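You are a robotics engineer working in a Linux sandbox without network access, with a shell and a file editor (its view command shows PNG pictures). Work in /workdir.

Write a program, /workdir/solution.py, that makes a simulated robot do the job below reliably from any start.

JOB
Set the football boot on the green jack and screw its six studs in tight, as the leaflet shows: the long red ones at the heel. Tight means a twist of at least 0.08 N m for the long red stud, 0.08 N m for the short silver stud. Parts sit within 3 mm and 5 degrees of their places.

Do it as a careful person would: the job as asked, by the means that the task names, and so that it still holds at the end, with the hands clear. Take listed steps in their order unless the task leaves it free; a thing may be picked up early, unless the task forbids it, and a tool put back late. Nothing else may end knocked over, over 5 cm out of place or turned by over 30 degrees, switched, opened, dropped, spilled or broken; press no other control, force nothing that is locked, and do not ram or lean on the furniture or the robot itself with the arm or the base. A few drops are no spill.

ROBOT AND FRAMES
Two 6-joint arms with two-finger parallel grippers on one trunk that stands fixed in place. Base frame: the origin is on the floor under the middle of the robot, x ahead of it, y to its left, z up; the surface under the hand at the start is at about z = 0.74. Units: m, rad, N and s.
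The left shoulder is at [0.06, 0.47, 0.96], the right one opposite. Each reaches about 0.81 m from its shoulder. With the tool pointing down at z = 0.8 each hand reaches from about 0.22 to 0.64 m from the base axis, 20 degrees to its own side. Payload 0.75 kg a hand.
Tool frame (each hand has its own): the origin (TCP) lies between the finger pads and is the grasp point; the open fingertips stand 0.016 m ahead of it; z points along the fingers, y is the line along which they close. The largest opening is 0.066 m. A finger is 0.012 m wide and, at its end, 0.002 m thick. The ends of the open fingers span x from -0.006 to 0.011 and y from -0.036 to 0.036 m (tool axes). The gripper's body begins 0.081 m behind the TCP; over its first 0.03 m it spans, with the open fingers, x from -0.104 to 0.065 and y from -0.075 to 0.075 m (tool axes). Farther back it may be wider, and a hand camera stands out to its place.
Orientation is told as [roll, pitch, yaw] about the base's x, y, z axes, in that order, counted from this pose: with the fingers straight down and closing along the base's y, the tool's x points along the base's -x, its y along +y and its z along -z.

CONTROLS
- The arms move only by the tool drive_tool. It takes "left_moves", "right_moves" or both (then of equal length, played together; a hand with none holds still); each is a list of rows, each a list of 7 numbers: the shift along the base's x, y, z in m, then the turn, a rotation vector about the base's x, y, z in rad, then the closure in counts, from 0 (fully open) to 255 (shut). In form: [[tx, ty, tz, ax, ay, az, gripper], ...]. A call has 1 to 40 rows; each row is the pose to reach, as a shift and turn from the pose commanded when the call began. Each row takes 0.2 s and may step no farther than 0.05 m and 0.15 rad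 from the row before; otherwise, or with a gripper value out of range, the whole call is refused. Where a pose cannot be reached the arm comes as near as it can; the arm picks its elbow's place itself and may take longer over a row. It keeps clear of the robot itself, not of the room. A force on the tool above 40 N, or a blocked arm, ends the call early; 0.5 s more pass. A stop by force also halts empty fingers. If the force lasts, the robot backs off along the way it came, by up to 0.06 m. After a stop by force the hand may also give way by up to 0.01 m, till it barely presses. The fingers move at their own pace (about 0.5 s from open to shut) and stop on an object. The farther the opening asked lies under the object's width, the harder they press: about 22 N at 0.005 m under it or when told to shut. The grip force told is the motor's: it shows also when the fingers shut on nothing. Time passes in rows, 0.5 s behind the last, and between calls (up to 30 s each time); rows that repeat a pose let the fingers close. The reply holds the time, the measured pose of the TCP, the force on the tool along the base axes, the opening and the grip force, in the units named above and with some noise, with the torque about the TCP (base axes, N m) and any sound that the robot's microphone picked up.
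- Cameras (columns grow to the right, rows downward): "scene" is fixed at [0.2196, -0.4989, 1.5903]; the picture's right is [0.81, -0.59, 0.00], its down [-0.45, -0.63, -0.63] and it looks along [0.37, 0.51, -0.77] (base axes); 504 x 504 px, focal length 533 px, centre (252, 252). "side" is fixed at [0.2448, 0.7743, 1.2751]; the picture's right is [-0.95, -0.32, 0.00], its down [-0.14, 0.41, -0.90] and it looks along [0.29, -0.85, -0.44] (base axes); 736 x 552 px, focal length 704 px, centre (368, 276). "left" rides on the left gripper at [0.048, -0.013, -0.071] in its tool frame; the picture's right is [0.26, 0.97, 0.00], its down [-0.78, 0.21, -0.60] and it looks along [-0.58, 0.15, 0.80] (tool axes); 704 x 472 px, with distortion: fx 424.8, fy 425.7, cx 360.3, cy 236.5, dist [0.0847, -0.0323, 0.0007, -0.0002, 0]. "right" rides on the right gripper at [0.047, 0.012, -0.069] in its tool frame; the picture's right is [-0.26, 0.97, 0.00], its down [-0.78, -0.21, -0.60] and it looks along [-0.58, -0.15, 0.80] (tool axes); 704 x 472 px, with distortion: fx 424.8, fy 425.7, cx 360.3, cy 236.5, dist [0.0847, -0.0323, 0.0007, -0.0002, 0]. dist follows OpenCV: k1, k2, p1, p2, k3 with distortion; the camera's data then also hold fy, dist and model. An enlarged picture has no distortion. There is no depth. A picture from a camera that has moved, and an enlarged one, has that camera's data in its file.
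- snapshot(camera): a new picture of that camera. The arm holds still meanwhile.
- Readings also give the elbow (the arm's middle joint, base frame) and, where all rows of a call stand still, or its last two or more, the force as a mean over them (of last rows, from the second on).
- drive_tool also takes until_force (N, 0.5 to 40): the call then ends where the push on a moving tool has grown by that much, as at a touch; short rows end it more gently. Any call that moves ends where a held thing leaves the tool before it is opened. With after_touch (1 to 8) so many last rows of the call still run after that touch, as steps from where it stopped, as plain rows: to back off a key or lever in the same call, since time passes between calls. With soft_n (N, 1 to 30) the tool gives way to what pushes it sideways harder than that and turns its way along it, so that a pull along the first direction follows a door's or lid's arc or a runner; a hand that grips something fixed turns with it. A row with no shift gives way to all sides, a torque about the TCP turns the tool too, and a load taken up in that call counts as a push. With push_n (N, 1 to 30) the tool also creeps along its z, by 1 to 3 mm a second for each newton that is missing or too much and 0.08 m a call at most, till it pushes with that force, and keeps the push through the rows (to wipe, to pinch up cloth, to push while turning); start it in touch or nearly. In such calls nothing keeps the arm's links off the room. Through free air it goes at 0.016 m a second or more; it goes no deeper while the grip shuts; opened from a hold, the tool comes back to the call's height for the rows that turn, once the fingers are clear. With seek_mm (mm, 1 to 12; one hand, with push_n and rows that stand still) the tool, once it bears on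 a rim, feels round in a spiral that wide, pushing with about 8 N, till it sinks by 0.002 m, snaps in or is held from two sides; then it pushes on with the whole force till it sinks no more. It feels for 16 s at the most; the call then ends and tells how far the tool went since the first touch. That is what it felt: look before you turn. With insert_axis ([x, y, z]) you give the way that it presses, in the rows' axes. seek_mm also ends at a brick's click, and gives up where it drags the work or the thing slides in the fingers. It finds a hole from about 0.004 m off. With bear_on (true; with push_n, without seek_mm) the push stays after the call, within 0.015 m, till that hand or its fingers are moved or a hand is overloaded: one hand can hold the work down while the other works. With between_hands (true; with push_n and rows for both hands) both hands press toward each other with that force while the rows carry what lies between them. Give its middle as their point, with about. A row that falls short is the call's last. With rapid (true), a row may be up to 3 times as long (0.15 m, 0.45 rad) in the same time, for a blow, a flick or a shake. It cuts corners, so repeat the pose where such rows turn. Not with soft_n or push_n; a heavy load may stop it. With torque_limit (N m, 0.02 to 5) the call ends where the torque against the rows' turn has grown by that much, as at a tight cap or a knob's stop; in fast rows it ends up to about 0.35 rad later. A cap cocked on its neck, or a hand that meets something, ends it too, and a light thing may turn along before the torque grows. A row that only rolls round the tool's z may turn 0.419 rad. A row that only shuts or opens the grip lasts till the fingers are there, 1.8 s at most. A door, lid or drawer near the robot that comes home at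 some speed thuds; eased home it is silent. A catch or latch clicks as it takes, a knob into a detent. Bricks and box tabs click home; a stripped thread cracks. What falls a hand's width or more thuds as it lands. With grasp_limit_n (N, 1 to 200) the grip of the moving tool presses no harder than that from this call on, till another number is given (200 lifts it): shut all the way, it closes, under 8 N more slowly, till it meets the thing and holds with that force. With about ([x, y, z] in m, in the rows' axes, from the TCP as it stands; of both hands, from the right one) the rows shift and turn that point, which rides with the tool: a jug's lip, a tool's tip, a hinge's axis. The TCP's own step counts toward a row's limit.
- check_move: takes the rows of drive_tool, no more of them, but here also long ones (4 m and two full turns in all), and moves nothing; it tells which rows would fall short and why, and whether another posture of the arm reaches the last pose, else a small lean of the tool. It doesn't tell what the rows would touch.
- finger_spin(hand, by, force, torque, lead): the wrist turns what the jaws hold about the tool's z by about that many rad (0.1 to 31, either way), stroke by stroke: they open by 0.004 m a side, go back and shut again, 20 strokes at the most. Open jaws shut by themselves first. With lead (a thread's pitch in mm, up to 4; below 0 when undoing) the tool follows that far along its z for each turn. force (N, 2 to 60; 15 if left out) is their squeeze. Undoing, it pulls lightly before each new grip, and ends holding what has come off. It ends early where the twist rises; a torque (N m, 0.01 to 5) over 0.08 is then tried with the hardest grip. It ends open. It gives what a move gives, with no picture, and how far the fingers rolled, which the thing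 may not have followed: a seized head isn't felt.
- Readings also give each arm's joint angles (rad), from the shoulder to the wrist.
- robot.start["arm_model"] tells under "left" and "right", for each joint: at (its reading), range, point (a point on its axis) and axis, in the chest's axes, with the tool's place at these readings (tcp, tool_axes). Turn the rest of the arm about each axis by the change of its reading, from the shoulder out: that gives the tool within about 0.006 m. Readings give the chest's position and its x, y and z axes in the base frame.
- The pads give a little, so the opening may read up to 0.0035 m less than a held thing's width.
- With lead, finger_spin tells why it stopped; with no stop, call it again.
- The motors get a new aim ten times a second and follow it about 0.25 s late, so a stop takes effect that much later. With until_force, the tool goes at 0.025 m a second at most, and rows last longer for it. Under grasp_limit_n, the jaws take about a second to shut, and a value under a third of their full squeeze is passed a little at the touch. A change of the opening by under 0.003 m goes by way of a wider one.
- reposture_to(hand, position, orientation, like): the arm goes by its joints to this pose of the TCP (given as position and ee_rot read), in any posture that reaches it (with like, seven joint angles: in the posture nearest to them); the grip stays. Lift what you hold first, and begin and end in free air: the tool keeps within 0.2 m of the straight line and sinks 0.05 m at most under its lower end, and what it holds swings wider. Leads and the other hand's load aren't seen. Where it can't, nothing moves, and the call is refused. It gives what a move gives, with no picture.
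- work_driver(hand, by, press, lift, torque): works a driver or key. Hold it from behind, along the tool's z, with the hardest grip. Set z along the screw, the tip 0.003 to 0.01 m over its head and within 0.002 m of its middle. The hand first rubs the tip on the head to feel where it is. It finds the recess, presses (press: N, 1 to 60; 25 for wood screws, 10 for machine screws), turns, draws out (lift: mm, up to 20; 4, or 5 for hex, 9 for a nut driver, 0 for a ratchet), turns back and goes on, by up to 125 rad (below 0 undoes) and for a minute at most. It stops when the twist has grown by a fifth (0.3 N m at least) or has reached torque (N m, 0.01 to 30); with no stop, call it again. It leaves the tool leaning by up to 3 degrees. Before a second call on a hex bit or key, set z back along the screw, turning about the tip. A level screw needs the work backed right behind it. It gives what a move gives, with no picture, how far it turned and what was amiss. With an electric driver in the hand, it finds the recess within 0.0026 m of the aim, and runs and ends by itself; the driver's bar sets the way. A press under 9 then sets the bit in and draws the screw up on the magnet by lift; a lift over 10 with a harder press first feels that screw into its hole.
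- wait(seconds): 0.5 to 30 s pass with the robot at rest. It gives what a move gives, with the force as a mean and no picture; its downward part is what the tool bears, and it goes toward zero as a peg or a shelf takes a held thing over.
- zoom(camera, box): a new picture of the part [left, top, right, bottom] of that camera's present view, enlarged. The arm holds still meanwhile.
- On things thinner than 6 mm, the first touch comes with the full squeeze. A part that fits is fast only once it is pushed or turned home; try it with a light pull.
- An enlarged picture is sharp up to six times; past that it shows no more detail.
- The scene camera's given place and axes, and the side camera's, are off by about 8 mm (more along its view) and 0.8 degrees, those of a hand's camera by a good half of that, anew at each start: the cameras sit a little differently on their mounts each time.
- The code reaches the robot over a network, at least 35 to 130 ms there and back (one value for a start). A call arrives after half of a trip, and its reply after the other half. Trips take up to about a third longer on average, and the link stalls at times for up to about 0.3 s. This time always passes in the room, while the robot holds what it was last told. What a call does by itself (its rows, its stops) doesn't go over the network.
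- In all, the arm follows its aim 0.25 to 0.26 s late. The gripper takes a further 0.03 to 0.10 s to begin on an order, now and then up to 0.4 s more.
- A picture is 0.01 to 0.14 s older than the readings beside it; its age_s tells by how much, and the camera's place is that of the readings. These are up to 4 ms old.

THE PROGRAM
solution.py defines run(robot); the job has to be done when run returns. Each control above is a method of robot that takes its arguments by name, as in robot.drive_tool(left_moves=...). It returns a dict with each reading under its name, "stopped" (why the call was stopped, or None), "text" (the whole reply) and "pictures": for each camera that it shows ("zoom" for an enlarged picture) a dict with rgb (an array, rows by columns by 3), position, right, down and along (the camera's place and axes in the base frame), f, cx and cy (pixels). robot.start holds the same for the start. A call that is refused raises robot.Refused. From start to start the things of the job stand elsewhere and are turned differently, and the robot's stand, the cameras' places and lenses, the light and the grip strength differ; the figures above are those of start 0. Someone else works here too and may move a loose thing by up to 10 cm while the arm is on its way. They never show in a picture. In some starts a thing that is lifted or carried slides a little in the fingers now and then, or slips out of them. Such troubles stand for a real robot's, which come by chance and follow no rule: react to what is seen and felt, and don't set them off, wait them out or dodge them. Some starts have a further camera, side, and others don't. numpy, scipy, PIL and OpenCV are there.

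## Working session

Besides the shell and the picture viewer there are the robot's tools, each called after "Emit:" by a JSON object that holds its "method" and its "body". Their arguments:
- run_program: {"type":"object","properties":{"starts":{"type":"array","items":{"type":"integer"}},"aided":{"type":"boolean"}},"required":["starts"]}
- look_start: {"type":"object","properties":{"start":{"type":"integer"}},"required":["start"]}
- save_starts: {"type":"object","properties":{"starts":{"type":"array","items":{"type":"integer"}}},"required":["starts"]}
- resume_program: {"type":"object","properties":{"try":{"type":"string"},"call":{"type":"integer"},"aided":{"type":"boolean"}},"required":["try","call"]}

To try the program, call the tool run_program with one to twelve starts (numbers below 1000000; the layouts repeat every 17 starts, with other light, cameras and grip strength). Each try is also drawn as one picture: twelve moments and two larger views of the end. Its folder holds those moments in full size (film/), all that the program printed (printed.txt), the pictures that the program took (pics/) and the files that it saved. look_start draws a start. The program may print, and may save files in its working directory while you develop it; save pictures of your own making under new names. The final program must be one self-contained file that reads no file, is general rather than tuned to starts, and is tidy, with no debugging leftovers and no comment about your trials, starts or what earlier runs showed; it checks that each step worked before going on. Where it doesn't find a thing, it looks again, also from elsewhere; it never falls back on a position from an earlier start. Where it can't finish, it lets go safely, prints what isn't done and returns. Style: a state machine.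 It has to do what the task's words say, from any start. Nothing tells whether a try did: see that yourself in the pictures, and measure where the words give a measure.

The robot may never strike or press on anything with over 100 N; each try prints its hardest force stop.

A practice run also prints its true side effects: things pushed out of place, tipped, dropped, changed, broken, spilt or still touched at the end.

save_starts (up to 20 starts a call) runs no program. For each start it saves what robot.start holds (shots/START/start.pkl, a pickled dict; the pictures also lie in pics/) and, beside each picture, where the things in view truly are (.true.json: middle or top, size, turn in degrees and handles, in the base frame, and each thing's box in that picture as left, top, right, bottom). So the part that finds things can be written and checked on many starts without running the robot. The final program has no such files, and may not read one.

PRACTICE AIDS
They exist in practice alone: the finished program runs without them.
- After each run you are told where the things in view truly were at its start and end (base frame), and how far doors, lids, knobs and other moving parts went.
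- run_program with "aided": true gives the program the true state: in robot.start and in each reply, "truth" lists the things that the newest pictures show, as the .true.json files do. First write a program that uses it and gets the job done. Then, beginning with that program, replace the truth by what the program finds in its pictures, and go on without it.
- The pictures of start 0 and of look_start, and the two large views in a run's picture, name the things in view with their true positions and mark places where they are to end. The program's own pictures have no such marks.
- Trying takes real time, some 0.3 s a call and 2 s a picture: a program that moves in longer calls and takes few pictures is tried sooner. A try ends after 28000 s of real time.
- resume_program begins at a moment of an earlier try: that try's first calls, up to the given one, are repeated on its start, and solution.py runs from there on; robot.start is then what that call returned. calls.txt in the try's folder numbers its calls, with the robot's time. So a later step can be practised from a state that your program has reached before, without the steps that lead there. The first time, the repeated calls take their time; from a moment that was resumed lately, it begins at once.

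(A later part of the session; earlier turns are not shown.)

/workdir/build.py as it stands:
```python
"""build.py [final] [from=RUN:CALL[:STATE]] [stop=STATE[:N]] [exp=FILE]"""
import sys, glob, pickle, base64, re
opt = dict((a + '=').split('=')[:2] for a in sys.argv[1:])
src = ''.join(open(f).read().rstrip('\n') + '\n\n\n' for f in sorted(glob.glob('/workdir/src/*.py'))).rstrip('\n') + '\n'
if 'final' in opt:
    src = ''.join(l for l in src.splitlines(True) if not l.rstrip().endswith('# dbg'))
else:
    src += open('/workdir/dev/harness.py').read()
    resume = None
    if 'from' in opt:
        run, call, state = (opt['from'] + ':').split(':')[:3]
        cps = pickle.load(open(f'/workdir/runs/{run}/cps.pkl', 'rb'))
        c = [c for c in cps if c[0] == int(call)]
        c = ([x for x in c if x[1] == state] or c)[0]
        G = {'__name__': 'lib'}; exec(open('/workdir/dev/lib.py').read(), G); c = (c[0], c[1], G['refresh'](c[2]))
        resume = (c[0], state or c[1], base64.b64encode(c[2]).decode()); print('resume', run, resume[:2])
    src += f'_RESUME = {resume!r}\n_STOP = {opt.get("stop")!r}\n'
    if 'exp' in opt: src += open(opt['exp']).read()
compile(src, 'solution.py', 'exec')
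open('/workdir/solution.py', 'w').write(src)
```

```bash
cd /workdir && cat dev/harness.py; cat dev/touch.py; cat dev/n.sh; ls runs | tail -30
```

```text
# ================= development harness
import pickle, io, base64, zlib, traceback, time as _time
np.set_printoptions(precision=2, suppress=True, linewidth=220)
class _Rec:
    def __init__(s, robot, count=0):
        s.r = robot; s.count = count; s.Refused = robot.Refused; s.start = robot.start
        s.log = [('start', {}, s.strip(robot.start))]; s.truth = {}; s.t = 0; s.take(robot.start)
    def take(s, r):
        if r.get('truth'): s.truth = r['truth']
        if 'time' in r: s.t = r['time']
    def strip(s, r):
        r = dict(r); r['pictures'] = {c: {k: v for k, v in p.items() if k != 'rgb'} for c, p in r.get('pictures', {}).items()}; return r
    def __getattr__(s, n):
        def f(**k):
            s.count += 1
            try: r = getattr(s.r, n)(**k)
            except s.Refused as e:
                s.log.append((n, k, {'refused': str(e), 'pictures': {}})); raise
            s.log.append((n, k, dict(s.strip(r), count=s.count))); s.take(r)
            if r.get('stopped'): note('STOPPED', r['stopped'])
            for key in r:
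                if 'sound' in key or 'hear' in key: note('SOUND', key, r[key])
            return r
        return f
_R = None; _notes = []; _cps = []
def note(*a):
    _notes.append(('%d %.0fs ' % (_R.count, _R.t) if _R else '') + ' '.join(('%.4g' % x if isinstance(x, float) else str(x)) for x in a))
def truth(name): return [t for t in _R.truth if name in t['name']]
def peek(cam, place=None, size=0.08):
    if cam not in _CAMS: return
    if place is None: return _R.snapshot(camera=cam)
    p = _CAMS[cam]; d = np.array(place) - p['position']; z = d @ p['along']
    u, v, h = p['cx'] + p['f'] * (d @ p['right']) / z, p['cy'] + p['f'] * (d @ p['down']) / z, p['f'] * size / z
    try: return _R.zoom(camera=cam, box=[int(max(u - h, 0)), int(max(v - h, 0)), int(min(u + h, 2 * p['cx'])), int(min(v + h, 2 * p['cy']))])
    except _R.Refused: pass
def draw(name, view, marks, frame):
    im = cv2.resize(view.rgb.astype(np.uint8)[..., ::-1], None, fx=2, fy=2)
    for a, b in zip(marks.pixels, view.lens.pixels(carry(frame, marks.points))):
        cv2.circle(im, tuple((2 * a).astype(int).tolist()), 2, (0, 0, 255), -1); cv2.circle(im, tuple((2 * b).astype(int).tolist()), 1, (0, 255, 255), -1)
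    cv2.imwrite('dbg_%04d_%s.jpg' % (_R.count, name), im)
class _P(pickle.Pickler):
    def persistent_id(s, o):
        if isinstance(o, _Rec): return 'robot'
        if isinstance(o, type) and globals().get(o.__name__) is o and o.__module__ == Job.__module__: return 'class ' + o.__name__
        if isinstance(o, View): return 'none'
        if isinstance(o, np.ndarray) and o.dtype == np.uint8 and o.size > 100000: return 'none'
class _U(pickle.Unpickler):
    def persistent_load(s, i): return _R if i == 'robot' else None if i == 'none' else globals()[i[6:]]
class _Stop(BaseException): pass
def checkpoint(job, state):
    b = io.BytesIO(); _P(b).dump((job, _CAMS)); _cps.append((_R.count, state.__name__, zlib.compress(b.getvalue())))
    note('=====', state.__name__)
    if _STOP and len(_cps) > 1 and sum(c[1] == _STOP.split(':')[0] for c in _cps[1:]) >= int((_STOP + ':1').split(':')[1]): raise _Stop()
_plain_run = run
def run(robot):
    global _R, _CAMS
    _R = _Rec(robot, _RESUME[0] if _RESUME else 0)
    try:
        if _RESUME:
            job, _CAMS = _U(io.BytesIO(zlib.decompress(base64.b64decode(_RESUME[2])))).load()
            if 'left_position' in robot.start: job.link.reading = robot.start
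            if 'patch' in globals(): patch(job)
            if 'experiment' in globals(): checkpoint(job, job.run); experiment(job)
            else: job.run(getattr(job, _RESUME[1]))
        else:
            _CAMS = {c: p for c, p in _R.log[0][2]['pictures'].items() if c in ('scene', 'side')}
            _plain_run(_R)
    except _Stop: pass
    except Exception:
        note(traceback.format_exc()); print(traceback.format_exc()[-150:])
    finally:
        open('notes.txt', 'w').write('\n'.join(_notes) + '\n')
        pickle.dump(_R.log, open('log.pkl', 'wb')); pickle.dump(_cps, open('cps.pkl', 'wb'))
def st(a, tag): note(tag, 'tip', carry(a.tool(), TIP) * 1000, 'F', a.read('ft_force'), 'M', a.read('moment'), 'gap', float(a.read('finger_gap')), float(a.read('grasp_force')), 'cmd-q', (a.joints(a.commanded) - a.joints()) * 1000)
def tb(): note([(t['name'][-5:], *t['centre'], t['yaw'], t['tilt']) for t in _R.truth if 'boot' in t['name'] or 'board' in t['name']])
def zoom(r,point,size):
    c=carry(inverse(r.tool()@r.mount()),point); v=r.lens.pixels(c); size=size*425/c[2]
    try: return _R.zoom(camera=r.side,box=[max(0,int(v[0]-size*1.2)),max(0,int(v[1]-size)),min(704,int(v[0]+size*1.2)),min(472,int(v[1]+size))])
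    except _R.Refused: pass
def ts(): note([(t['name'][6], *t['centre'], t['yaw'], t['tilt']) for t in _R.truth if t['name'].endswith('stud') and abs(t['foot_top_z'][0]-0.755)>0.0012])

def overlay(C,socket,P):
    ims=[]
    for c in C:
        im=c.view.rgb.astype(np.uint8)[...,::-1].copy()
        for e,F,col in ((socket_edges,socket,(0,0,255)),(stud_edges,P,(0,255,0))):
            if F is not None:
                for q in c.pixels(carry(F,e(carry(inverse(F),c.camera[:3,3])))).mean(1): cv2.circle(im,tuple(q.astype(int).tolist()),1,col,-1)
        cv2.imwrite('ov_%04d_%s.jpg'%(_R.count,c.view.arm.side),im[::-1,::-1][:,100:600])
"""touch.py RUNPREFIX: idle-arm motion, sounds, least distance between the arms along the commanded paths"""
exec(open('/workdir/dev/lib.py').read())
import re
from collections import Counter
from scipy.spatial import cKDTree
from multiprocessing import Pool
BOX=np.array([[x,y,z] for x in np.linspace(-0.104,0.065,7) for y in np.linspace(-0.06,0.06,5) for z in (-0.081,-0.111)]+[[0,0,-z] for z in np.linspace(0.12,0.2,4)])
def cloud(a,q):
    T=a.tool(q); _,p,_=a.chain(q+a.calibration[:6])
    return np.vstack([carry(T,finger_backs(0.04)[::3]),carry(T,BOX),np.linspace(p[2],p[4],12)])
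def one(d):
    R=Run(os.path.basename(d)); words=Counter(); idle=[]; last=None
    state=lambda c:[x[1] for x in R.cps if x[0]<c][-1]
    for n,k,r in R.log[1:]:
        for w in re.findall(r'crack|thud|click|sound|heard',r.get('text','')): words[w]+=1
        if 'left_position' in r:
            if last and n=='drive_tool':
                s='right' if 'left_moves' in k else 'left'
                idle.append((round(np.linalg.norm(np.array(r[s+'_position'])-last[s+'_position'])*1000,1),r['count']))
            last=r
    J=R.job(); Q={}; near=[]
    for c,a,q0,qc,q1,r in moves(R):
        o='left' if a.side=='right' else 'right'
        if o in Q and np.abs(q1-q0).max()>0.1 and state(c) not in('screw_stud','tighten_stud'):
            t=cKDTree(cloud(getattr(J,o),Q[o])); near.append((round(min(t.query(cloud(getattr(J,a.side),q))[0].min() for q in qc[1:])*1000),c,state(c)))
        Q[a.side]=q1
    best={}
    for x in sorted(near): best.setdefault(x[2],x[:2])
    return os.path.basename(d)[9:],dict(words),[(float(x),c,state(c)) for x,c in sorted(idle)[-1:]],list(best.items())[:4]
with Pool(6) as p:
    for r in p.map(one,sorted(glob.glob('/workdir/runs/'+sys.argv[1]+'*'))): print(*r)
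#!/bin/bash
# n.sh [count] [from-pattern] [drop-pattern]: notes of the latest runs
cd /workdir; for R in $(ls runs | sort | tail -${1:-1}); do echo "### $R"; sed -n "/${2:-.}/,\$p" runs/$R/notes.txt | grep -Ev "${3:-^$}" | sed -E 's/ +/ /g' | cut -c1-200; done
046_start50
046_start53
046_start55
047_start1005
047_start110
047_start123460
047_start20013
047_start315
047_start4331
047_start61
047_start63
047_start65
047_start69
047_start75
047_start777766
048_start0
048_start10
048_start11
048_start12
048_start14
048_start16
048_start2
048_start3
048_start4
048_start6
048_start8
048_start9
049_start16
050_start20013
051_start16
```

```bash
cd /workdir && python build.py && tail -3 solution.py
```

```text
        cv2.imwrite('ov_%04d_%s.jpg'%(_R.count,c.view.arm.side),im[::-1,::-1][:,100:600])
_RESUME = None
_STOP = None
```

Emit:
{"method": "run_program", "body": {"starts": [68,71,72,73,83,52,2025,9101,31000,555555,84,99]}}

```text
start 68: the program ran to its end; ended at 2774 s after 1223 calls; force stops 0; side effects: none; picture: runs/052_start68/film.png
truly, at the start (base frame, m): football boot middle [0.568, 0.277, 0.816], turned -147.0 degrees; long red stud middle [0.53, -0.338, 0.767], turned -119.0 degrees; long red stud middle [0.622, -0.274, 0.767], turned -119.0 degrees; short silver stud middle [0.579, -0.25, 0.764], turned -119.0 degrees; short silver stud middle [0.554, -0.294, 0.764], turned -119.0 degrees; short silver stud middle [0.598, -0.318, 0.764], turned -119.0 degrees; short silver stud middle [0.574, -0.362, 0.764], turned -119.0 degrees; carrying board middle [0.568, 0.277, 0.787], turned -147.0 degrees; stud block middle [0.576, -0.306, 0.75], turned -119.0 degrees
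truly, at the end (base frame, m): football boot middle [0.559, -0.02, 0.844], turned 180.0 degrees; long red stud middle [0.539, 0.067, 0.904], turned 110.0 degrees; long red stud middle [0.58, 0.067, 0.904], turned 171.0 degrees; short silver stud middle [0.582, -0.096, 0.902], turned 125.0 degrees; short silver stud middle [0.534, -0.096, 0.902], turned 129.0 degrees; short silver stud middle [0.536, -0.047, 0.902], turned 132.0 degrees; short silver stud middle [0.586, -0.047, 0.902], turned 129.0 degrees; stud block middle [0.573, -0.306, 0.75], turned -119.0 degrees; carrying board middle [0.569, 0.277, 0.787], turned -147.0 degrees
inspect_boot: the boot has rolled on the jack
inspect_boot: the boot has rolled on the jack
inspect_boot: the boot has rolled on the jack
Done: the boot is on the jack, with six tight studs.

start 71: the program ran to its end; ended at 2951 s after 1262 calls; force stops 0; side effects: none; picture: runs/052_start71/film.png
truly, at the start (base frame, m): football boot middle [0.534, 0.265, 0.816], turned -147.0 degrees; long red stud middle [0.44, -0.292, 0.767], turned -111.0 degrees; long red stud middle [0.522, -0.216, 0.767], turned -111.0 degrees; short silver stud middle [0.475, -0.198, 0.764], turned -111.0 degrees; short silver stud middle [0.458, -0.245, 0.764], turned -111.0 degrees; short silver stud middle [0.504, -0.263, 0.764], turned -111.0 degrees; short silver stud middle [0.487, -0.31, 0.764], turned -111.0 degrees; stud block middle [0.481, -0.254, 0.75], turned -111.0 degrees
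truly, at the end (base frame, m): football boot middle [0.56, -0.02, 0.844], turned 180.0 degrees; long red stud middle [0.54, 0.067, 0.904], turned 110.0 degrees; long red stud middle [0.581, 0.067, 0.904], turned 171.0 degrees; short silver stud middle [0.581, -0.097, 0.902], turned 126.0 degrees; short silver stud middle [0.533, -0.096, 0.902], turned 128.0 degrees; short silver stud middle [0.536, -0.047, 0.902], turned 131.0 degrees; short silver stud middle [0.586, -0.047, 0.902], turned 129.0 degrees; stud block middle [0.481, -0.254, 0.75], turned -111.0 degrees; carrying board middle [0.535, 0.265, 0.787], turned -148.0 degrees
check_stud: the stud does not show down on its socket
inspect_boot: the boot has rolled on the jack
inspect_boot: the boot has rolled on the jack
Done: the boot is on the jack, with six tight studs.

start 72: the program ran to its end; ended at 2949 s after 1279 calls; force stops 0; side effects: none; picture: runs/052_start72/film.png
truly, at the start (base frame, m): football boot middle [0.538, 0.284, 0.816], turned -146.0 degrees; long red stud middle [0.427, -0.353, 0.767], turned -116.0 degrees; long red stud middle [0.516, -0.285, 0.767], turned -116.0 degrees; short silver stud middle [0.471, -0.263, 0.764], turned -116.0 degrees; short silver stud middle [0.449, -0.308, 0.764], turned -116.0 degrees; short silver stud middle [0.494, -0.33, 0.764], turned -116.0 degrees; short silver stud middle [0.472, -0.375, 0.764], turned -116.0 degrees; stud block middle [0.472, -0.319, 0.75], turned -116.0 degrees
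truly, at the end (base frame, m): football boot middle [0.56, -0.019, 0.844], turned 180.0 degrees; long red stud middle [0.54, 0.067, 0.904], turned 109.0 degrees; long red stud middle [0.581, 0.067, 0.904], turned 172.0 degrees; short silver stud middle [0.533, -0.096, 0.902], turned 127.0 degrees; short silver stud middle [0.581, -0.096, 0.902], turned -175.0 degrees; short silver stud middle [0.536, -0.047, 0.902], turned 132.0 degrees; short silver stud middle [0.586, -0.047, 0.902], turned 128.0 degrees; stud block middle [0.466, -0.32, 0.75], turned -116.0 degrees; carrying board middle [0.54, 0.284, 0.787], turned -146.0 degrees
check_stud: the stud does not show down on its socket
inspect_boot: the boot has rolled on the jack
inspect_boot: the boot has rolled on the jack
check_stud: the stud is not seen in its socket
inspect_boot: the boot has rolled on the jack
Done: the boot is on the jack, with six tight studs.

start 73: the program ran to its end; ended at 3004 s after 1299 calls; force stops 0; side effects: none; picture: runs/052_start73/film.png
truly, at the start (base frame, m): football boot middle [0.602, 0.336, 0.816], turned -164.0 degrees; long red stud middle [0.455, -0.283, 0.767], turned -124.0 degrees; long red stud middle [0.552, -0.228, 0.767], turned -124.0 degrees; short silver stud middle [0.511, -0.2, 0.764], turned -124.0 degrees; short silver stud middle [0.483, -0.242, 0.764], turned -124.0 degrees; short silver stud middle [0.524, -0.27, 0.764], turned -124.0 degrees; short silver stud middle [0.497, -0.311, 0.764], turned -124.0 degrees; stud block middle [0.504, -0.256, 0.75], turned -124.0 degrees; carrying board middle [0.602, 0.336, 0.787], turned -164.0 degrees
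truly, at the end (base frame, m): football boot middle [0.61, 0.03, 0.844], turned 180.0 degrees; long red stud middle [0.59, 0.117, 0.904], turned 176.0 degrees; long red stud middle [0.631, 0.117, 0.904], turned 178.0 degrees; short silver stud middle [0.583, -0.046, 0.902], turned 128.0 degrees; short silver stud middle [0.586, 0.003, 0.902], turned 124.0 degrees; short silver stud middle [0.631, -0.047, 0.902], turned 118.0 degrees; short silver stud middle [0.636, 0.003, 0.902], turned 121.0 degrees; stud block middle [0.504, -0.255, 0.75], turned -124.0 degrees; carrying board middle [0.602, 0.336, 0.787], turned -164.0 degrees
inspect_boot: the boot has rolled on the jack
come_round_stud: the stud is not seen in its socket
come_round_stud: the stud is not seen in its socket
Done: the boot is on the jack, with six tight studs.

start 83: the program ran to its end; ended at 2929 s after 1218 calls; force stops 0; side effects: none; picture: runs/052_start83/film.png
truly, at the start (base frame, m): football boot middle [0.615, 0.268, 0.816], turned 175.0 degrees; long red stud middle [0.5, -0.368, 0.767], turned -118.0 degrees; long red stud middle [0.591, -0.302, 0.767], turned -118.0 degrees; short silver stud middle [0.547, -0.279, 0.764], turned -118.0 degrees; short silver stud middle [0.524, -0.323, 0.764], turned -118.0 degrees; short silver stud middle [0.568, -0.347, 0.764], turned -118.0 degrees; short silver stud middle [0.545, -0.391, 0.764], turned -118.0 degrees; stud block middle [0.546, -0.335, 0.75], turned -118.0 degrees; carrying board middle [0.616, 0.268, 0.787], turned 175.0 degrees
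truly, at the end (base frame, m): football boot middle [0.559, -0.02, 0.844], turned 180.0 degrees; long red stud middle [0.539, 0.067, 0.904], turned 171.0 degrees; long red stud middle [0.58, 0.067, 0.904], turned 173.0 degrees; short silver stud middle [0.581, -0.096, 0.902], turned 126.0 degrees; short silver stud middle [0.533, -0.096, 0.902], turned 128.0 degrees; short silver stud middle [0.536, -0.047, 0.902], turned 131.0 degrees; short silver stud middle [0.586, -0.047, 0.902], turned 129.0 degrees; stud block middle [0.542, -0.336, 0.75], turned -116.0 degrees; carrying board middle [0.611, 0.269, 0.787], turned 178.0 degrees
inspect_boot: the boot has rolled on the jack
Done: the boot is on the jack, with six tight studs.

start 52: the program ran to its end; ended at 423 s after 214 calls; force stops 0; side effects: none; picture: runs/052_start52/film.png
truly, at the start (base frame, m): football boot middle [0.615, 0.272, 0.816], turned 162.0 degrees; long red stud middle [0.462, -0.308, 0.767], turned -79.0 degrees; long red stud middle [0.491, -0.2, 0.767], turned -79.0 degrees; short silver stud middle [0.442, -0.21, 0.764], turned -79.0 degrees; short silver stud middle [0.452, -0.259, 0.764], turned -79.0 degrees; short silver stud middle [0.501, -0.249, 0.764], turned -79.0 degrees; short silver stud middle [0.511, -0.298, 0.764], turned -79.0 degrees; stud block middle [0.477, -0.254, 0.75], turned -79.0 degrees; carrying board middle [0.615, 0.271, 0.787], turned 162.0 degrees
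truly, at the end (base frame, m): football boot middle [0.555, -0.021, 0.851], turned -175.0 degrees; long red stud middle [0.462, -0.308, 0.767], turned -79.0 degrees; long red stud middle [0.491, -0.2, 0.767], turned -79.0 degrees; short silver stud middle [0.442, -0.21, 0.764], turned -79.0 degrees; short silver stud middle [0.452, -0.259, 0.764], turned -79.0 degrees; short silver stud middle [0.501, -0.249, 0.764], turned -79.0 degrees; short silver stud middle [0.511, -0.298, 0.764], turned -79.0 degrees; stud block middle [0.477, -0.254, 0.75], turned -79.0 degrees; carrying board middle [0.603, 0.273, 0.787], turned 169.0 degrees
check_boot: the boot does not sit right on the jack
reach_for_boot: the boot is no longer where it was
check_boot: the boot does not sit right on the jack
feel_for_pin: the pin does not enter the last
check_boot: the boot does not sit right on the jack
check_boot: the boot does not sit right on the jack
reach_for_boot: the boot is no longer where it was
check_boot: the boot does not sit right on the jack
reach_for_boot: the boot is no longer where it was
check_boot: the boot does not sit right on the jack
Not done: the boot is not set level on the jack; no tight stud at the far heel; no tight stud at the near heel; no tight stud at the far ball; no tight stud at the near ball; no tight stud at the far toe; no tight stud at the near toe.

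start 2025: the program ran to its end; ended at 2863 s after 1185 calls; force stops 0; side effects: none; picture: runs/052_start2025/film.png
truly, at the start (base frame, m): football boot middle [0.444, 0.176, 0.816], turned 165.0 degrees; long red stud middle [0.5, -0.333, 0.767], turned -65.0 degrees; long red stud middle [0.503, -0.221, 0.767], turned -65.0 degrees; short silver stud middle [0.458, -0.242, 0.764], turned -65.0 degrees; short silver stud middle [0.479, -0.288, 0.764], turned -65.0 degrees; short silver stud middle [0.524, -0.267, 0.764], turned -65.0 degrees; short silver stud middle [0.545, -0.312, 0.764], turned -65.0 degrees; carrying board middle [0.445, 0.176, 0.787], turned 165.0 degrees; stud block middle [0.501, -0.277, 0.75], turned -65.0 degrees
truly, at the end (base frame, m): football boot middle [0.56, -0.02, 0.844], turned 180.0 degrees; long red stud middle [0.581, 0.067, 0.904], turned -128.0 degrees; long red stud middle [0.54, 0.067, 0.904], turned 170.0 degrees; short silver stud middle [0.536, -0.047, 0.902], turned -169.0 degrees; short silver stud middle [0.581, -0.097, 0.902], turned -175.0 degrees; short silver stud middle [0.533, -0.096, 0.902], turned -172.0 degrees; short silver stud middle [0.586, -0.047, 0.902], turned -171.0 degrees; stud block middle [0.501, -0.277, 0.75], turned -65.0 degrees; carrying board middle [0.446, 0.176, 0.787], turned 165.0 degrees
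Done: the boot is on the jack, with six tight studs.

start 9101: the program ran to its end; ended at 2814 s after 1233 calls; force stops 0; side effects: none; picture: runs/052_start9101/film.png
truly, at the start (base frame, m): football boot middle [0.453, 0.211, 0.816], turned 150.0 degrees; long red stud middle [0.406, -0.302, 0.767], turned -83.0 degrees; long red stud middle [0.444, -0.197, 0.767], turned -83.0 degrees; short silver stud middle [0.395, -0.203, 0.764], turned -83.0 degrees; short silver stud middle [0.4, -0.253, 0.764], turned -83.0 degrees; short silver stud middle [0.45, -0.247, 0.764], turned -83.0 degrees; short silver stud middle [0.456, -0.297, 0.764], turned -83.0 degrees; carrying board middle [0.453, 0.211, 0.787], turned 150.0 degrees; stud block middle [0.425, -0.25, 0.75], turned -83.0 degrees
truly, at the end (base frame, m): football boot middle [0.559, -0.02, 0.844], turned 180.0 degrees; long red stud middle [0.581, 0.067, 0.904], turned -127.0 degrees; long red stud middle [0.54, 0.067, 0.904], turned 170.0 degrees; short silver stud middle [0.533, -0.096, 0.902], turned 127.0 degrees; short silver stud middle [0.581, -0.097, 0.902], turned -174.0 degrees; short silver stud middle [0.536, -0.047, 0.902], turned 131.0 degrees; short silver stud middle [0.586, -0.047, 0.902], turned -171.0 degrees; stud block middle [0.423, -0.25, 0.75], turned -84.0 degrees; carrying board middle [0.453, 0.211, 0.787], turned 150.0 degrees
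check_stud: the stud is not seen in its socket
inspect_boot: the boot has rolled on the jack
inspect_boot: the boot has rolled on the jack
Done: the boot is on the jack, with six tight studs.

start 31000: the program ran to its end; ended at 2860 s after 1197 calls; force stops 0; side effects: none; picture: runs/052_start31000/film.png
truly, at the start (base frame, m): football boot middle [0.533, 0.267, 0.816], turned 169.0 degrees; long red stud middle [0.512, -0.346, 0.767], turned -90.0 degrees; long red stud middle [0.563, -0.246, 0.767], turned -90.0 degrees; short silver stud middle [0.513, -0.246, 0.764], turned -90.0 degrees; short silver stud middle [0.512, -0.296, 0.764], turned -90.0 degrees; short silver stud middle [0.562, -0.296, 0.764], turned -90.0 degrees; short silver stud middle [0.562, -0.346, 0.764], turned -90.0 degrees; carrying board middle [0.533, 0.267, 0.787], turned 169.0 degrees; stud block middle [0.537, -0.296, 0.75], turned -90.0 degrees
truly, at the end (base frame, m): football boot middle [0.56, -0.02, 0.844], turned 180.0 degrees; long red stud middle [0.581, 0.067, 0.904], turned -128.0 degrees; long red stud middle [0.54, 0.067, 0.904], turned 169.0 degrees; short silver stud middle [0.536, -0.047, 0.902], turned -169.0 degrees; short silver stud middle [0.581, -0.097, 0.902], turned -175.0 degrees; short silver stud middle [0.533, -0.096, 0.902], turned -172.0 degrees; short silver stud middle [0.586, -0.047, 0.902], turned -172.0 degrees; stud block middle [0.536, -0.296, 0.75], turned -90.0 degrees; carrying board middle [0.533, 0.267, 0.787], turned 169.0 degrees
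inspect_boot: the boot has rolled on the jack
Done: the boot is on the jack, with six tight studs.

start 555555: the program ran to its end; ended at 2680 s after 1175 calls; force stops 0; side effects: none; picture: runs/052_start555555/film.png
truly, at the start (base frame, m): football boot middle [0.428, 0.145, 0.816], turned 176.0 degrees; long red stud middle [0.539, -0.395, 0.767], turned -61.0 degrees; long red stud middle [0.535, -0.283, 0.767], turned -61.0 degrees; short silver stud middle [0.491, -0.307, 0.764], turned -61.0 degrees; short silver stud middle [0.515, -0.351, 0.764], turned -61.0 degrees; short silver stud middle [0.559, -0.327, 0.764], turned -61.0 degrees; short silver stud middle [0.583, -0.371, 0.764], turned -61.0 degrees; carrying board middle [0.429, 0.145, 0.787], turned 176.0 degrees; stud block middle [0.537, -0.339, 0.75], turned -61.0 degrees
truly, at the end (base frame, m): football boot middle [0.559, -0.02, 0.844], turned 180.0 degrees; long red stud middle [0.581, 0.067, 0.904], turned -128.0 degrees; long red stud middle [0.54, 0.067, 0.904], turned 169.0 degrees; short silver stud middle [0.536, -0.047, 0.902], turned -168.0 degrees; short silver stud middle [0.581, -0.096, 0.902], turned -174.0 degrees; short silver stud middle [0.533, -0.096, 0.902], turned -172.0 degrees; short silver stud middle [0.586, -0.047, 0.902], turned -171.0 degrees; stud block middle [0.534, -0.339, 0.75], turned -61.0 degrees; carrying board middle [0.429, 0.145, 0.787], turned 176.0 degrees
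Done: the boot is on the jack, with six tight studs.

start 84: the program ran to its end; ended at 2818 s after 1214 calls; force stops 0; side effects: none; picture: runs/052_start84/film.png
truly, at the start (base frame, m): football boot middle [0.499, 0.256, 0.816], turned 146.0 degrees; long red stud middle [0.576, -0.362, 0.767], turned -64.0 degrees; long red stud middle [0.577, -0.251, 0.767], turned -64.0 degrees; short silver stud middle [0.532, -0.272, 0.764], turned -64.0 degrees; short silver stud middle [0.554, -0.317, 0.764], turned -64.0 degrees; short silver stud middle [0.599, -0.296, 0.764], turned -64.0 degrees; short silver stud middle [0.621, -0.341, 0.764], turned -64.0 degrees; stud block middle [0.577, -0.306, 0.75], turned -64.0 degrees; carrying board middle [0.499, 0.256, 0.787], turned 146.0 degrees
truly, at the end (base frame, m): football boot middle [0.559, -0.02, 0.844], turned 180.0 degrees; long red stud middle [0.58, 0.067, 0.904], turned -128.0 degrees; long red stud middle [0.539, 0.067, 0.904], turned 170.0 degrees; short silver stud middle [0.536, -0.047, 0.902], turned -169.0 degrees; short silver stud middle [0.582, -0.097, 0.902], turned -175.0 degrees; short silver stud middle [0.534, -0.096, 0.902], turned -172.0 degrees; short silver stud middle [0.586, -0.047, 0.902], turned -171.0 degrees; carrying board middle [0.499, 0.256, 0.787], turned 146.0 degrees; stud block middle [0.575, -0.307, 0.75], turned -64.0 degrees
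inspect_boot: the boot has rolled on the jack
Done: the boot is on the jack, with six tight studs.

start 99: the program ran to its end; ended at 2895 s after 1236 calls; force stops 0; side effects: none; picture: runs/052_start99/film.png
truly, at the start (base frame, m): football boot middle [0.464, 0.262, 0.816], turned 172.0 degrees; long red stud middle [0.44, -0.232, 0.767], turned -62.0 degrees; long red stud middle [0.439, -0.12, 0.767], turned -62.0 degrees; short silver stud middle [0.394, -0.143, 0.764], turned -62.0 degrees; short silver stud middle [0.417, -0.187, 0.764], turned -62.0 degrees; short silver stud middle [0.462, -0.164, 0.764], turned -62.0 degrees; short silver stud middle [0.485, -0.209, 0.764], turned -62.0 degrees; stud block middle [0.44, -0.176, 0.75], turned -62.0 degrees; carrying board middle [0.464, 0.262, 0.787], turned 172.0 degrees
truly, at the end (base frame, m): football boot middle [0.56, -0.019, 0.844], turned 180.0 degrees; long red stud middle [0.581, 0.067, 0.904], turned -126.0 degrees; long red stud middle [0.54, 0.067, 0.904], turned 170.0 degrees; short silver stud middle [0.582, -0.096, 0.902], turned -175.0 degrees; short silver stud middle [0.536, -0.046, 0.902], turned -169.0 degrees; short silver stud middle [0.534, -0.096, 0.902], turned -172.0 degrees; short silver stud middle [0.586, -0.047, 0.902], turned -171.0 degrees; carrying board middle [0.465, 0.262, 0.787], turned 172.0 degrees; stud block middle [0.439, -0.176, 0.75], turned -62.0 degrees
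inspect_boot: the boot has rolled on the jack
Done: the boot is on the jack, with six tight studs.
```

```bash
cd /workdir; sed -n '/= reach_for_boot/,$p' runs/052_start52/notes.txt | grep -Ev "nudge| jack (left|right)" | sed -E 's/ +/ /g' | cut -c1-220 | head -110
```

```text
32 52s ===== reach_for_boot
34 56s sight boot left 8 surprise 1.6 misfit 0.30 [ 0.02 0.2 -0.31 0.36 0.68 -2.21]
36 58s sight boot left 8 surprise 2.1 misfit 0.58 [-0.21 0.29 -0.21 1.07 0.24 0.17]
43 69s ===== lift_boot
44 72s swivelled 10 tip [608.6 282.7 846.9] F [13.2 -0.2 -4.3] M [ 0.11 -0.01 -0.45] gap 0.0621 32.7 cmd-q [ -1.49 -40.18 5.42 12.56 -5.26 23.13]
44 72s []
46 77s ===== carry_boot
47 81s ===== watch_boot
49 84s jack not seen
50 84s held boot 6 misfit 0.66
50 84s boot in jack [ 1.82 -12.88 204.5 79.38 70.81 -76.64] hole-pin [-11.99 -3.54 22.62] tip in boot [ 3.62 -6.79 -10.62]
52 87s held boot 5 misfit 0.37
52 87s boot in jack [ -0.29 -5.99 196.53 77.89 3.13 -5.79] hole-pin [-1.08 2.67 14.26] tip in boot [ 4.75 -8.14 -11.36]
52 87s ===== align_boot
57 94s held boot 5 misfit 0.54
57 94s boot in jack [ 0.26 -5.45 189.13 81.08 6.9 -0.5 ] hole-pin [-0.54 3.57 6.63] tip in boot [ 5.06 -8.53 -11.33]
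61 98s held boot 5 misfit 0.52
61 98s boot in jack [ 0.48 -7.38 189.63 81.53 -0.71 -0.12] hole-pin [0.55 1.69 7.09] tip in boot [ 5.18 -8.92 -11.48]
61 98s ===== feel_for_pin
63 104s held boot 5 misfit 0.32
63 104s boot in jack [ -1.38 -9.43 176.71 94.8 10.53 4.01] hole-pin [-2.25 1.16 -6.78] tip in boot [ 6.23 -9.27 -11.29]
63 104s ===== lower_boot
65 109s held boot 6 misfit 0.70
65 109s boot in jack [ -4.22 -7.1 165.09 58.71 23.28 23.75] hole-pin [ -4.91 -0.63 -15.74] tip in boot [ 6.38 -10.34 -11.5 ]
67 114s held boot 6 misfit 0.42
67 114s boot in jack [ -6.26 -5.13 163.45 37.75 39.47 32.78] hole-pin [ -7.95 -1.02 -15.74] tip in boot [ 6.38 -10.68 -11.35]
69 119s held boot 6 misfit 0.80
69 119s boot in jack [ -8.22 -3.64 162.13 21.4 49.42 47.27] hole-pin [ -9.77 -1.34 -15.77] tip in boot [ 6.61 -11.12 -11.17]
72 125s ===== check_boot
75 132s sight boot left 10 surprise 2.9 misfit 0.61 [ 4.45 3.6 7.19 -128.22 -15.2 73.97]
77 134s sight boot left 12 surprise 1.5 misfit 0.34 [ 0.23 -0.46 -0.21 -1.08 -0.79 1.08]
77 134s jack not seen
80 142s jack not seen
82 144s sight boot right 10 surprise 22.1 misfit 0.79 [ 7.31 -18.17 -11.16 5.28 36.58 -12.19]
82 144s jack not seen
82 144s seated 3 [ 18.11 -20.15 0.07 -130.72 -11.62 57.93] jack [ 555.66 -21.84 740.03 -6.82 -3.05 -3138.57]
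82 144s []
83 148s SETBACK the boot does not sit right on the jack
83 148s []
83 148s []
83 148s ===== reach_for_boot
85 154s boot not seen 1
85 154s SETBACK the boot is no longer where it was
85 154s []
85 154s []
85 154s ===== recover_boot
88 162s ===== check_boot
90 166s sight boot left 12 surprise 2.8 misfit 0.77 [ 4.75 3.52 6.92 -127.1 -11.95 74.01]
90 166s jack not seen
92 168s sight boot left 12 surprise 1.3 misfit 0.35 [ 0.07 -0.12 -0.16 -1.52 -1.3 0.37]
92 168s jack not seen
95 176s jack not seen
97 179s jack not seen
97 179s seated 2 [ 4.96 3.5 6.89 -128.2 -13.19 74.57] jack [ 555.8 -21.11 739.76 -6.77 -3.12 -3137.95]
97 179s []
98 183s SETBACK the boot does not sit right on the jack
98 183s []
98 183s []
98 183s ===== reach_for_boot
100 188s sight boot left 8 surprise 1.2 misfit 0.24 [ 0.28 0.06 -0.09 -0.38 -0.71 0.87]
102 190s sight boot left 8 surprise 1.5 misfit 0.12 [ 0.3 -0.11 -0.02 0.04 -0.2 2.48]
105 196s ===== watch_boot
107 200s jack not seen
108 200s held boot 5 misfit 0.50
108 200s boot in jack [ -2.04 5.53 161.36 -79.28 25.41 14.74] hole-pin [-3.42 -2.77 -7.97] tip in boot [ 2.52 -14.96 -19.47]
108 200s ===== align_boot
111 205s held boot 5 misfit 0.67
111 205s boot in jack [ 0.59 4.63 177.57 3.36 2.94 -18.34] hole-pin [-1.23 5.01 1.1 ] tip in boot [ 2.01 -14.1 -18.5 ]
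114 210s held boot 5 misfit 0.36
114 210s boot in jack [ 4.8 6.96 177.14 -44.47 35.89 -4.11] hole-pin [0.64 2.25 4.78] tip in boot [ 1.43 -14.55 -18.41]
114 210s ===== feel_for_pin
116 216s held boot 5 misfit 0.46
116 216s boot in jack [ 2.15 5.36 166.66 -10.8 49.73 -9.27] hole-pin [-3.97 4.23 -8.49] tip in boot [ 2.74 -15.15 -17.98]
116 216s SETBACK the pin does not enter the last
116 216s []
116 216s []
116 216s ===== recover_boot
116 216s ===== watch_boot
118 219s jack not seen
119 219s held boot 6 misfit 0.68
119 219s boot in jack [ -2.79 1. 158.19 -5.21 38.57 -13.99] hole-pin [ -8.1 0.48 -17.48] tip in boot [ 7.11 -11.27 -9.84]
119 219s ===== align_boot
124 228s held boot 6 misfit 0.49
124 228s boot in jack [ 3.93 3.63 179.9 -24.89 25.82 -2.7 ] hole-pin [0.94 0.98 5.82] tip in boot [ 6.21 -10.24 -9.47]
124 228s ===== feel_for_pin
126 234s held boot 6 misfit 0.58
126 234s boot in jack [ 2.58 2.99 167.37 -14.76 29.77 -0.77] hole-pin [-0.68 1.4 -7.56] tip in boot [ 6.48 -10.56 -9.46]
126 234s ===== lower_boot
128 239s held boot 6 misfit 0.27
128 239s boot in jack [ -0.1 3.54 160.47 19.28 42.91 -7.18] hole-pin [ -5.34 5.65 -17.18] tip in boot [ 6.88 -10.86 -9.65]
131 245s ===== check_boot
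134 252s sight boot left 12 surprise 0.8 misfit 0.23 [ 8.72 5.48 0.48 9.35 -5.9 139.87]
134 252s jack not seen
136 254s sight boot left 12 surprise 1.3 misfit 0.23 [-0.19 -0.3 0.05 -0.01 0.84 -0.39]
136 254s jack not seen
139 263s jack not seen
141 265s boot not seen 4
141 265s jack not seen
141 265s seated 2 [ 8.74 5.35 0.5 9.18 -5.18 139.76] jack [ 556.01 -20.98 739.75 -6.83 -3.05 -3138.09]
141 265s []
142 269s SETBACK the boot does not sit right on the jack
142 269s []
142 269s []
142 269s ===== reach_for_boot
144 274s sight boot left 8 surprise 1.6 misfit 0.29 [ 0.28 0.02 -0.34 -0.56 -0.34 -0.41]
146 276s sight boot left 8 surprise 2.0 misfit 0.34 [ 0.46 -0.41 -0.1 0.19 -0.14 0.19]
151 285s ===== watch_boot
153 288s jack not seen
154 288s held boot 6 misfit 0.46
154 288s boot in jack [ -0.45 -1.25 144.04 64.1 22.31 80.3 ] hole-pin [ 3.4 6. -37.25] tip in boot [ 5.11 -7.04 -9.92]
```

View /workdir/runs/052_start52/film.png

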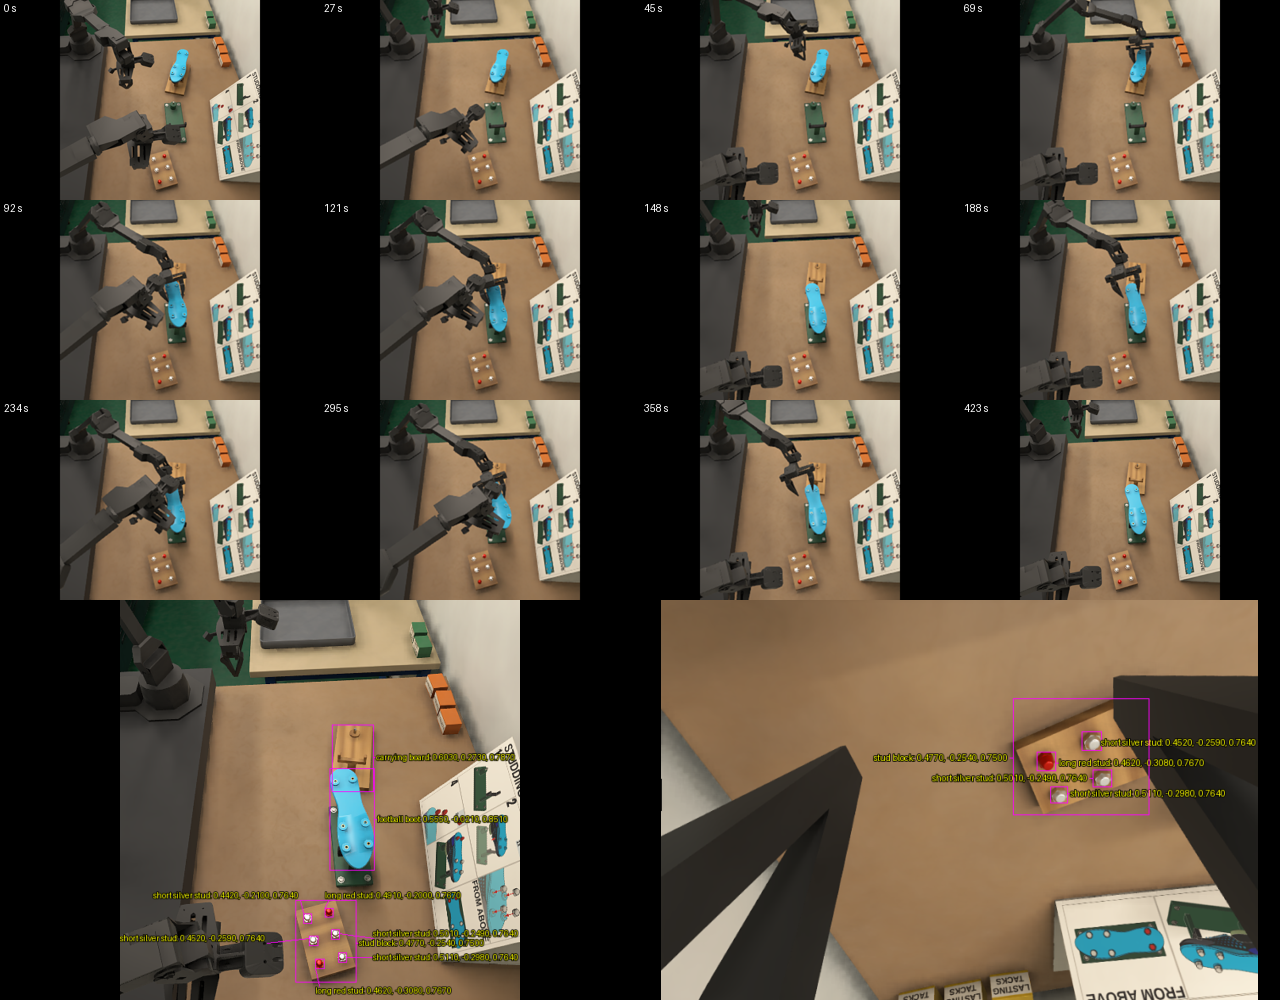

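```bash
cd /workdir && sed -n '1,/= lift_boot/p' runs/052_start52/notes.txt | grep -Ev "nudge" | sed -E 's/ +/ /g' | cut -c1-220; grep -E " jack (left|right)" runs/052_start52/notes.txt | sed -E 's/ +/ /g' | head -12; ls runs/052_start52 | head -30; ls runs/052_start52/pics | head -20; cat dev/lib.py; cat dev/show.py
```

```text
0 0s ===== look_round
8 11s fingers left [48, 48, 48, 48, 48] [-6.37 3.47 3.36 -2.5 -2.1 -2.97]
14 20s fingers right [48, 48, 29, 48, 48] [ 4.67 4.63 -4.04 -4.5 -0.47 -2.31]
14 20s ===== find_jack
14 20s spot jack 1.184 [ 0.56 -0.06 0.76 0. 0. 0.13]
17 27s jack right [44, 45, 46, 45, 15] 52 [ -0.25 -24.64 5.62 13.93 -25.12 -87.92]
19 30s jack right [55] 67 [-12.33 -11.09 1. -0.25 40.36 2. ]
19 30s jack not seen
22 37s jack left [72] 73 [ 10.6 8.73 4.67 24.59 13.32 -76.14]
24 39s jack left [59] 59 [ 2.28 1.25 1.16 6.7 -1.58 -4.01]
24 39s ===== find_boot
24 39s spot boot 1.225 [ 0.6 0.27 0.87 0. 0. -0.35]
26 43s sight boot left 12 surprise 0.9 misfit 0.25 [-12.48 -6.12 0.18 -1.98 -2.07 41.74]
28 45s sight boot left 12 surprise 1.4 misfit 0.26 [-0.11 -0.81 0.29 -2.18 -0.2 3.28]
30 49s sight boot left 12 surprise 1.2 misfit 0.27 [ 0.2 0.04 -0.04 0.51 -0.01 -1.49]
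32 52s sight boot left 12 surprise 2.5 misfit 0.35 [ 0.13 -0.78 -0.21 -3.57 1.38 -0.94]
32 52s ===== reach_for_boot
34 56s sight boot left 8 surprise 1.6 misfit 0.30 [ 0.02 0.2 -0.31 0.36 0.68 -2.21]
36 58s sight boot left 8 surprise 2.1 misfit 0.58 [-0.21 0.29 -0.21 1.07 0.24 0.17]
43 69s ===== lift_boot
17 27s jack right [44, 45, 46, 45, 15] 52 [ -0.25 -24.64 5.62 13.93 -25.12 -87.92]
19 30s jack right [55] 67 [-12.33 -11.09 1. -0.25 40.36 2. ]
22 37s jack left [72] 73 [ 10.6 8.73 4.67 24.59 13.32 -76.14]
24 39s jack left [59] 59 [ 2.28 1.25 1.16 6.7 -1.58 -4.01]
49 84s jack right [47] 64 [-15.21 5.89 -2.91 9.03 29.29 -33.37]
75 132s jack left [45] 48 [-0.28 0.08 0.25 -0.06 0.32 0.19]
77 134s jack left [2] 4 [-0.09 -0.13 -0.01 -0.26 0.2 0.23]
80 142s jack right [36] 58 [ -6.95 -3.74 -4.07 -7.11 23.71 -11.52]
82 144s jack right [4] 7 [-29.23 27.17 -2.13 29.86 24.56 -7.87]
90 166s jack left [33] 40 [-0.22 0.05 0.08 0.09 0.32 0.19]
92 168s jack left [5] 7 [ 0.31 0.04 -0.19 -0.12 -0.81 -0.39]
95 176s jack right [35] 58 [ -2.54 -3.65 -3.69 1.47 8.2 -17.22]
calls.txt
cps.pkl
dbg_0019_jack.jpg
dbg_0049_jack.jpg
dbg_0077_jack.jpg
dbg_0080_jack.jpg
dbg_0082_jack.jpg
dbg_0090_jack.jpg
dbg_0092_jack.jpg
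dbg_0095_jack.jpg
dbg_0097_jack.jpg
dbg_0107_jack.jpg
dbg_0118_jack.jpg
dbg_0134_jack.jpg
dbg_0136_jack.jpg
dbg_0139_jack.jpg
dbg_0141_jack.jpg
dbg_0153_jack.jpg
dbg_0174_jack.jpg
dbg_0176_jack.jpg
dbg_0179_jack.jpg
dbg_0181_jack.jpg
dbg_0191_jack.jpg
dbg_0194_jack.jpg
dbg_0196_jack.jpg
dbg_0204_jack.jpg
dbg_0206_jack.jpg
dbg_0209_jack.jpg
dbg_0211_jack.jpg
film
000_left.json
000_left.png
000_right.json
000_right.png
000_scene.json
000_scene.png
000_side.json
000_side.png
004_left.json
004_left.png
007_left.json
007_left.png
009_left.json
009_left.png
012_right.json
012_right.png
014_right.json
014_right.png
017_right.json
017_right.png
import glob,json,pickle,sys,os,time
for _f in sorted(glob.glob('/workdir/src/*.py')): exec(compile(open(_f).read(),_f,'exec'))
np.set_printoptions(precision=2,suppress=True,linewidth=200)
def load(f):
    p=json.load(open(f[:-4]+'.json'))
    p={k:(np.array(v) if isinstance(v,list) else v) for k,v in p.items()}
    p['rgb']=cv2.imread(f)[...,::-1].copy(); return p
class FakeRobot:
    class Refused(Exception): pass
    def __init__(s,start): s.start=start
import io,zlib
def note(*a): print(*a)
def draw(*a): pass
overlay=ts=tb=st=draw
def checkpoint(*a): pass
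def peek(*a,**k): pass
class _U(pickle.Unpickler):
    def persistent_load(s,i): return None if i in('robot','none') else globals()[i[6:]]
class Run:
    """pictures of a run by call number, and the job at its checkpoints"""
    def __init__(s,name):
        s.d='/workdir/runs/'+name; s.log=pickle.load(open(s.d+'/log.pkl','rb')); s.cps=pickle.load(open(s.d+'/cps.pkl','rb'))
        files=sorted([f for f in glob.glob(s.d+'/pics/*.png')],key=lambda f:int(os.path.basename(f).split('_')[0]))
        s.pics={}; last=s.log[0][2]; items=[]
        for n,k,r in s.log[1:]:
            if 'left_position' in r: last=r
            for c in r['pictures']: items.append((r['count'],c,k.get('camera'),last,r))
        for f,(count,c,cam,last,r) in zip(files[-len(items):],items): s.pics[count]=(f,cam,last,r['pictures'][c])
    def job(s,count=10**9,after=False):
        c=[c for c in s.cps if c[0]>=count][:1] if after else [c for c in s.cps if c[0]<=count]
        return _U(io.BytesIO(zlib.decompress((c or s.cps)[-1][2]))).load()[0]
    def view(s,count,job=None):
        f,cam,last,p=s.pics[count]; job=job or s.job(count); job.link.reading=last
        return View(dict(p,rgb=cv2.imread(f)[...,::-1].copy()),getattr(job,cam,None)),job
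def mont(ims,nc,out='/workdir/tmp/a.png',sc=1):
    ims=[cv2.resize(np.ascontiguousarray(i),None,fx=sc,fy=sc,interpolation=cv2.INTER_AREA if sc<1 else cv2.INTER_CUBIC) for i in ims]
    H=max(i.shape[0] for i in ims); W=max(i.shape[1] for i in ims); M=np.zeros(((len(ims)+nc-1)//nc*H,nc*W,3),np.uint8)
    for k,i in enumerate(ims): M[k//nc*H:,k%nc*W:][:i.shape[0],:i.shape[1]]=i
    cv2.imwrite(out,M)
def label(im,t,sc=0.6): im=np.ascontiguousarray(im); cv2.putText(im,str(t),(4,int(28*sc)),0,sc,(0,255,255),1+(sc>0.7)); return im
def gravity(arm,joints):
    frame, points, axes = arm.chain(joints)
    weights = ((2, 11.8, (points[1] + points[2]) / 2), (3, 9.8, (points[2] + points[4]) / 2), (4, 3.9, points[4]), (6, 9.8, carry(frame, [-0.008, 0, -0.11])))
    torque = np.zeros(6)
    for count, weight, centre in weights: torque[:count] -= weight * np.cross(axes[:count], centre - points[:count])[:, 2]
    return torque
def moves(R):
    """(count, arm, q before, commanded joint path, q after, reply) for every drive_tool"""
    job=R.job(0,True); job.link.reading=R.log[0][2]; out=[]
    for n,k,r in R.log[1:]:
        if 'refused' in r: continue
        if n=='reposture_to': getattr(job,k['hand']).commanded=pose(k['position'],leaning(k['orientation'][2],0))
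        if n=='snapshot' and k['camera'] in('left','right'):
            a=getattr(job,k['camera']); p=r['pictures'][a.side]; T=pose(p['position'],np.array([p['right'],p['down'],p['along']]).T)@inverse(from_vector(MOUNTS[a.side]))
            a.reading_offset=(a.reading_offset+T[:3,3]-a.read('position'))/2
        if n=='drive_tool':
            for a in (job.left,job.right):
                if a.side+'_moves' in k:
                    q0=a.joints(); C=[pose(a.commanded[:3,3]+w[:3],turn(w[3:6])@a.commanded[:3,:3]) for w in k[a.side+'_moves']]
                    qc=[q0]
                    for c in [a.commanded]+C:
                        x=a.unchain(c,qc[-1]); qc.append(qc[-1] if x is None else x)
                    job.link.reading=r; a.commanded=a.read_pose() if r['stopped'] else C[-1]
                    out.append((r['count'],a,q0,np.array(qc[1:]),a.joints(),r))
        if 'left_position' in r: job.link.reading=r
    return out
def refresh(blob):
    job,cams=_U(io.BytesIO(zlib.decompress(blob))).load(); new=Job(FakeRobot(pickle.load(open('/workdir/shots/0/start.pkl','rb'))))
    job.link.robot=new.link.robot
    for a,b in ((job,new),(job.left,new.left),(job.right,new.right),(job.bench,new.bench),(job.bench.survey,new.bench.survey),(job.link,new.link)):
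        for k,v in b.__dict__.items(): a.__dict__.setdefault(k,v)
    class P(pickle.Pickler):
        def persistent_id(s,o):
            if isinstance(o,FakeRobot): return 'robot'
            if isinstance(o,type) and globals().get(o.__name__) is o and o.__module__==Job.__module__: return 'class '+o.__name__
    b=io.BytesIO(); P(b).dump((job,cams)); return zlib.compress(b.getvalue())
def truth_of(s):
    T={}
    for f in glob.glob(f'/workdir/shots/{s%17}/**/*.true.json',recursive=True):
        for v in json.load(open(f)).values():
            if isinstance(v,list) and v and isinstance(v[0],dict):
                for t in v: T[t['name']]=t
    return T
"""show.py RUN ncols scale [from-to | counts...] [cam=NAME]: montage of a run's pictures by call number -> tmp/a.png"""
exec(open('/workdir/dev/lib.py').read())
R=Run(sys.argv[1]); sel=[]; cam=[a[4:] for a in sys.argv[4:] if a.startswith('cam=')]; sc=float(sys.argv[3])
for a in [a for a in sys.argv[4:] if '=' not in a] or ['0-99999']:
    lo,hi=(a+'-'+a).split('-')[:2]; sel+=[c for c in R.pics if int(lo)<=c<=int(hi) and (not cam or R.pics[c][1] in cam)]
def fit(i): k=sc*472/i.shape[0]; return cv2.resize(i,None,fx=k,fy=k,interpolation=cv2.INTER_AREA)
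mont([label(fit(cv2.imread(R.pics[c][0])),f'{c} {R.pics[c][1]}',0.5) for c in sel],int(sys.argv[2])); print(sel)
```

```bash
cd /workdir && python dev/show.py 052_start52 3 0.62 9-24
```

```text
[10, 12, 14, 17, 19, 22, 24]
```

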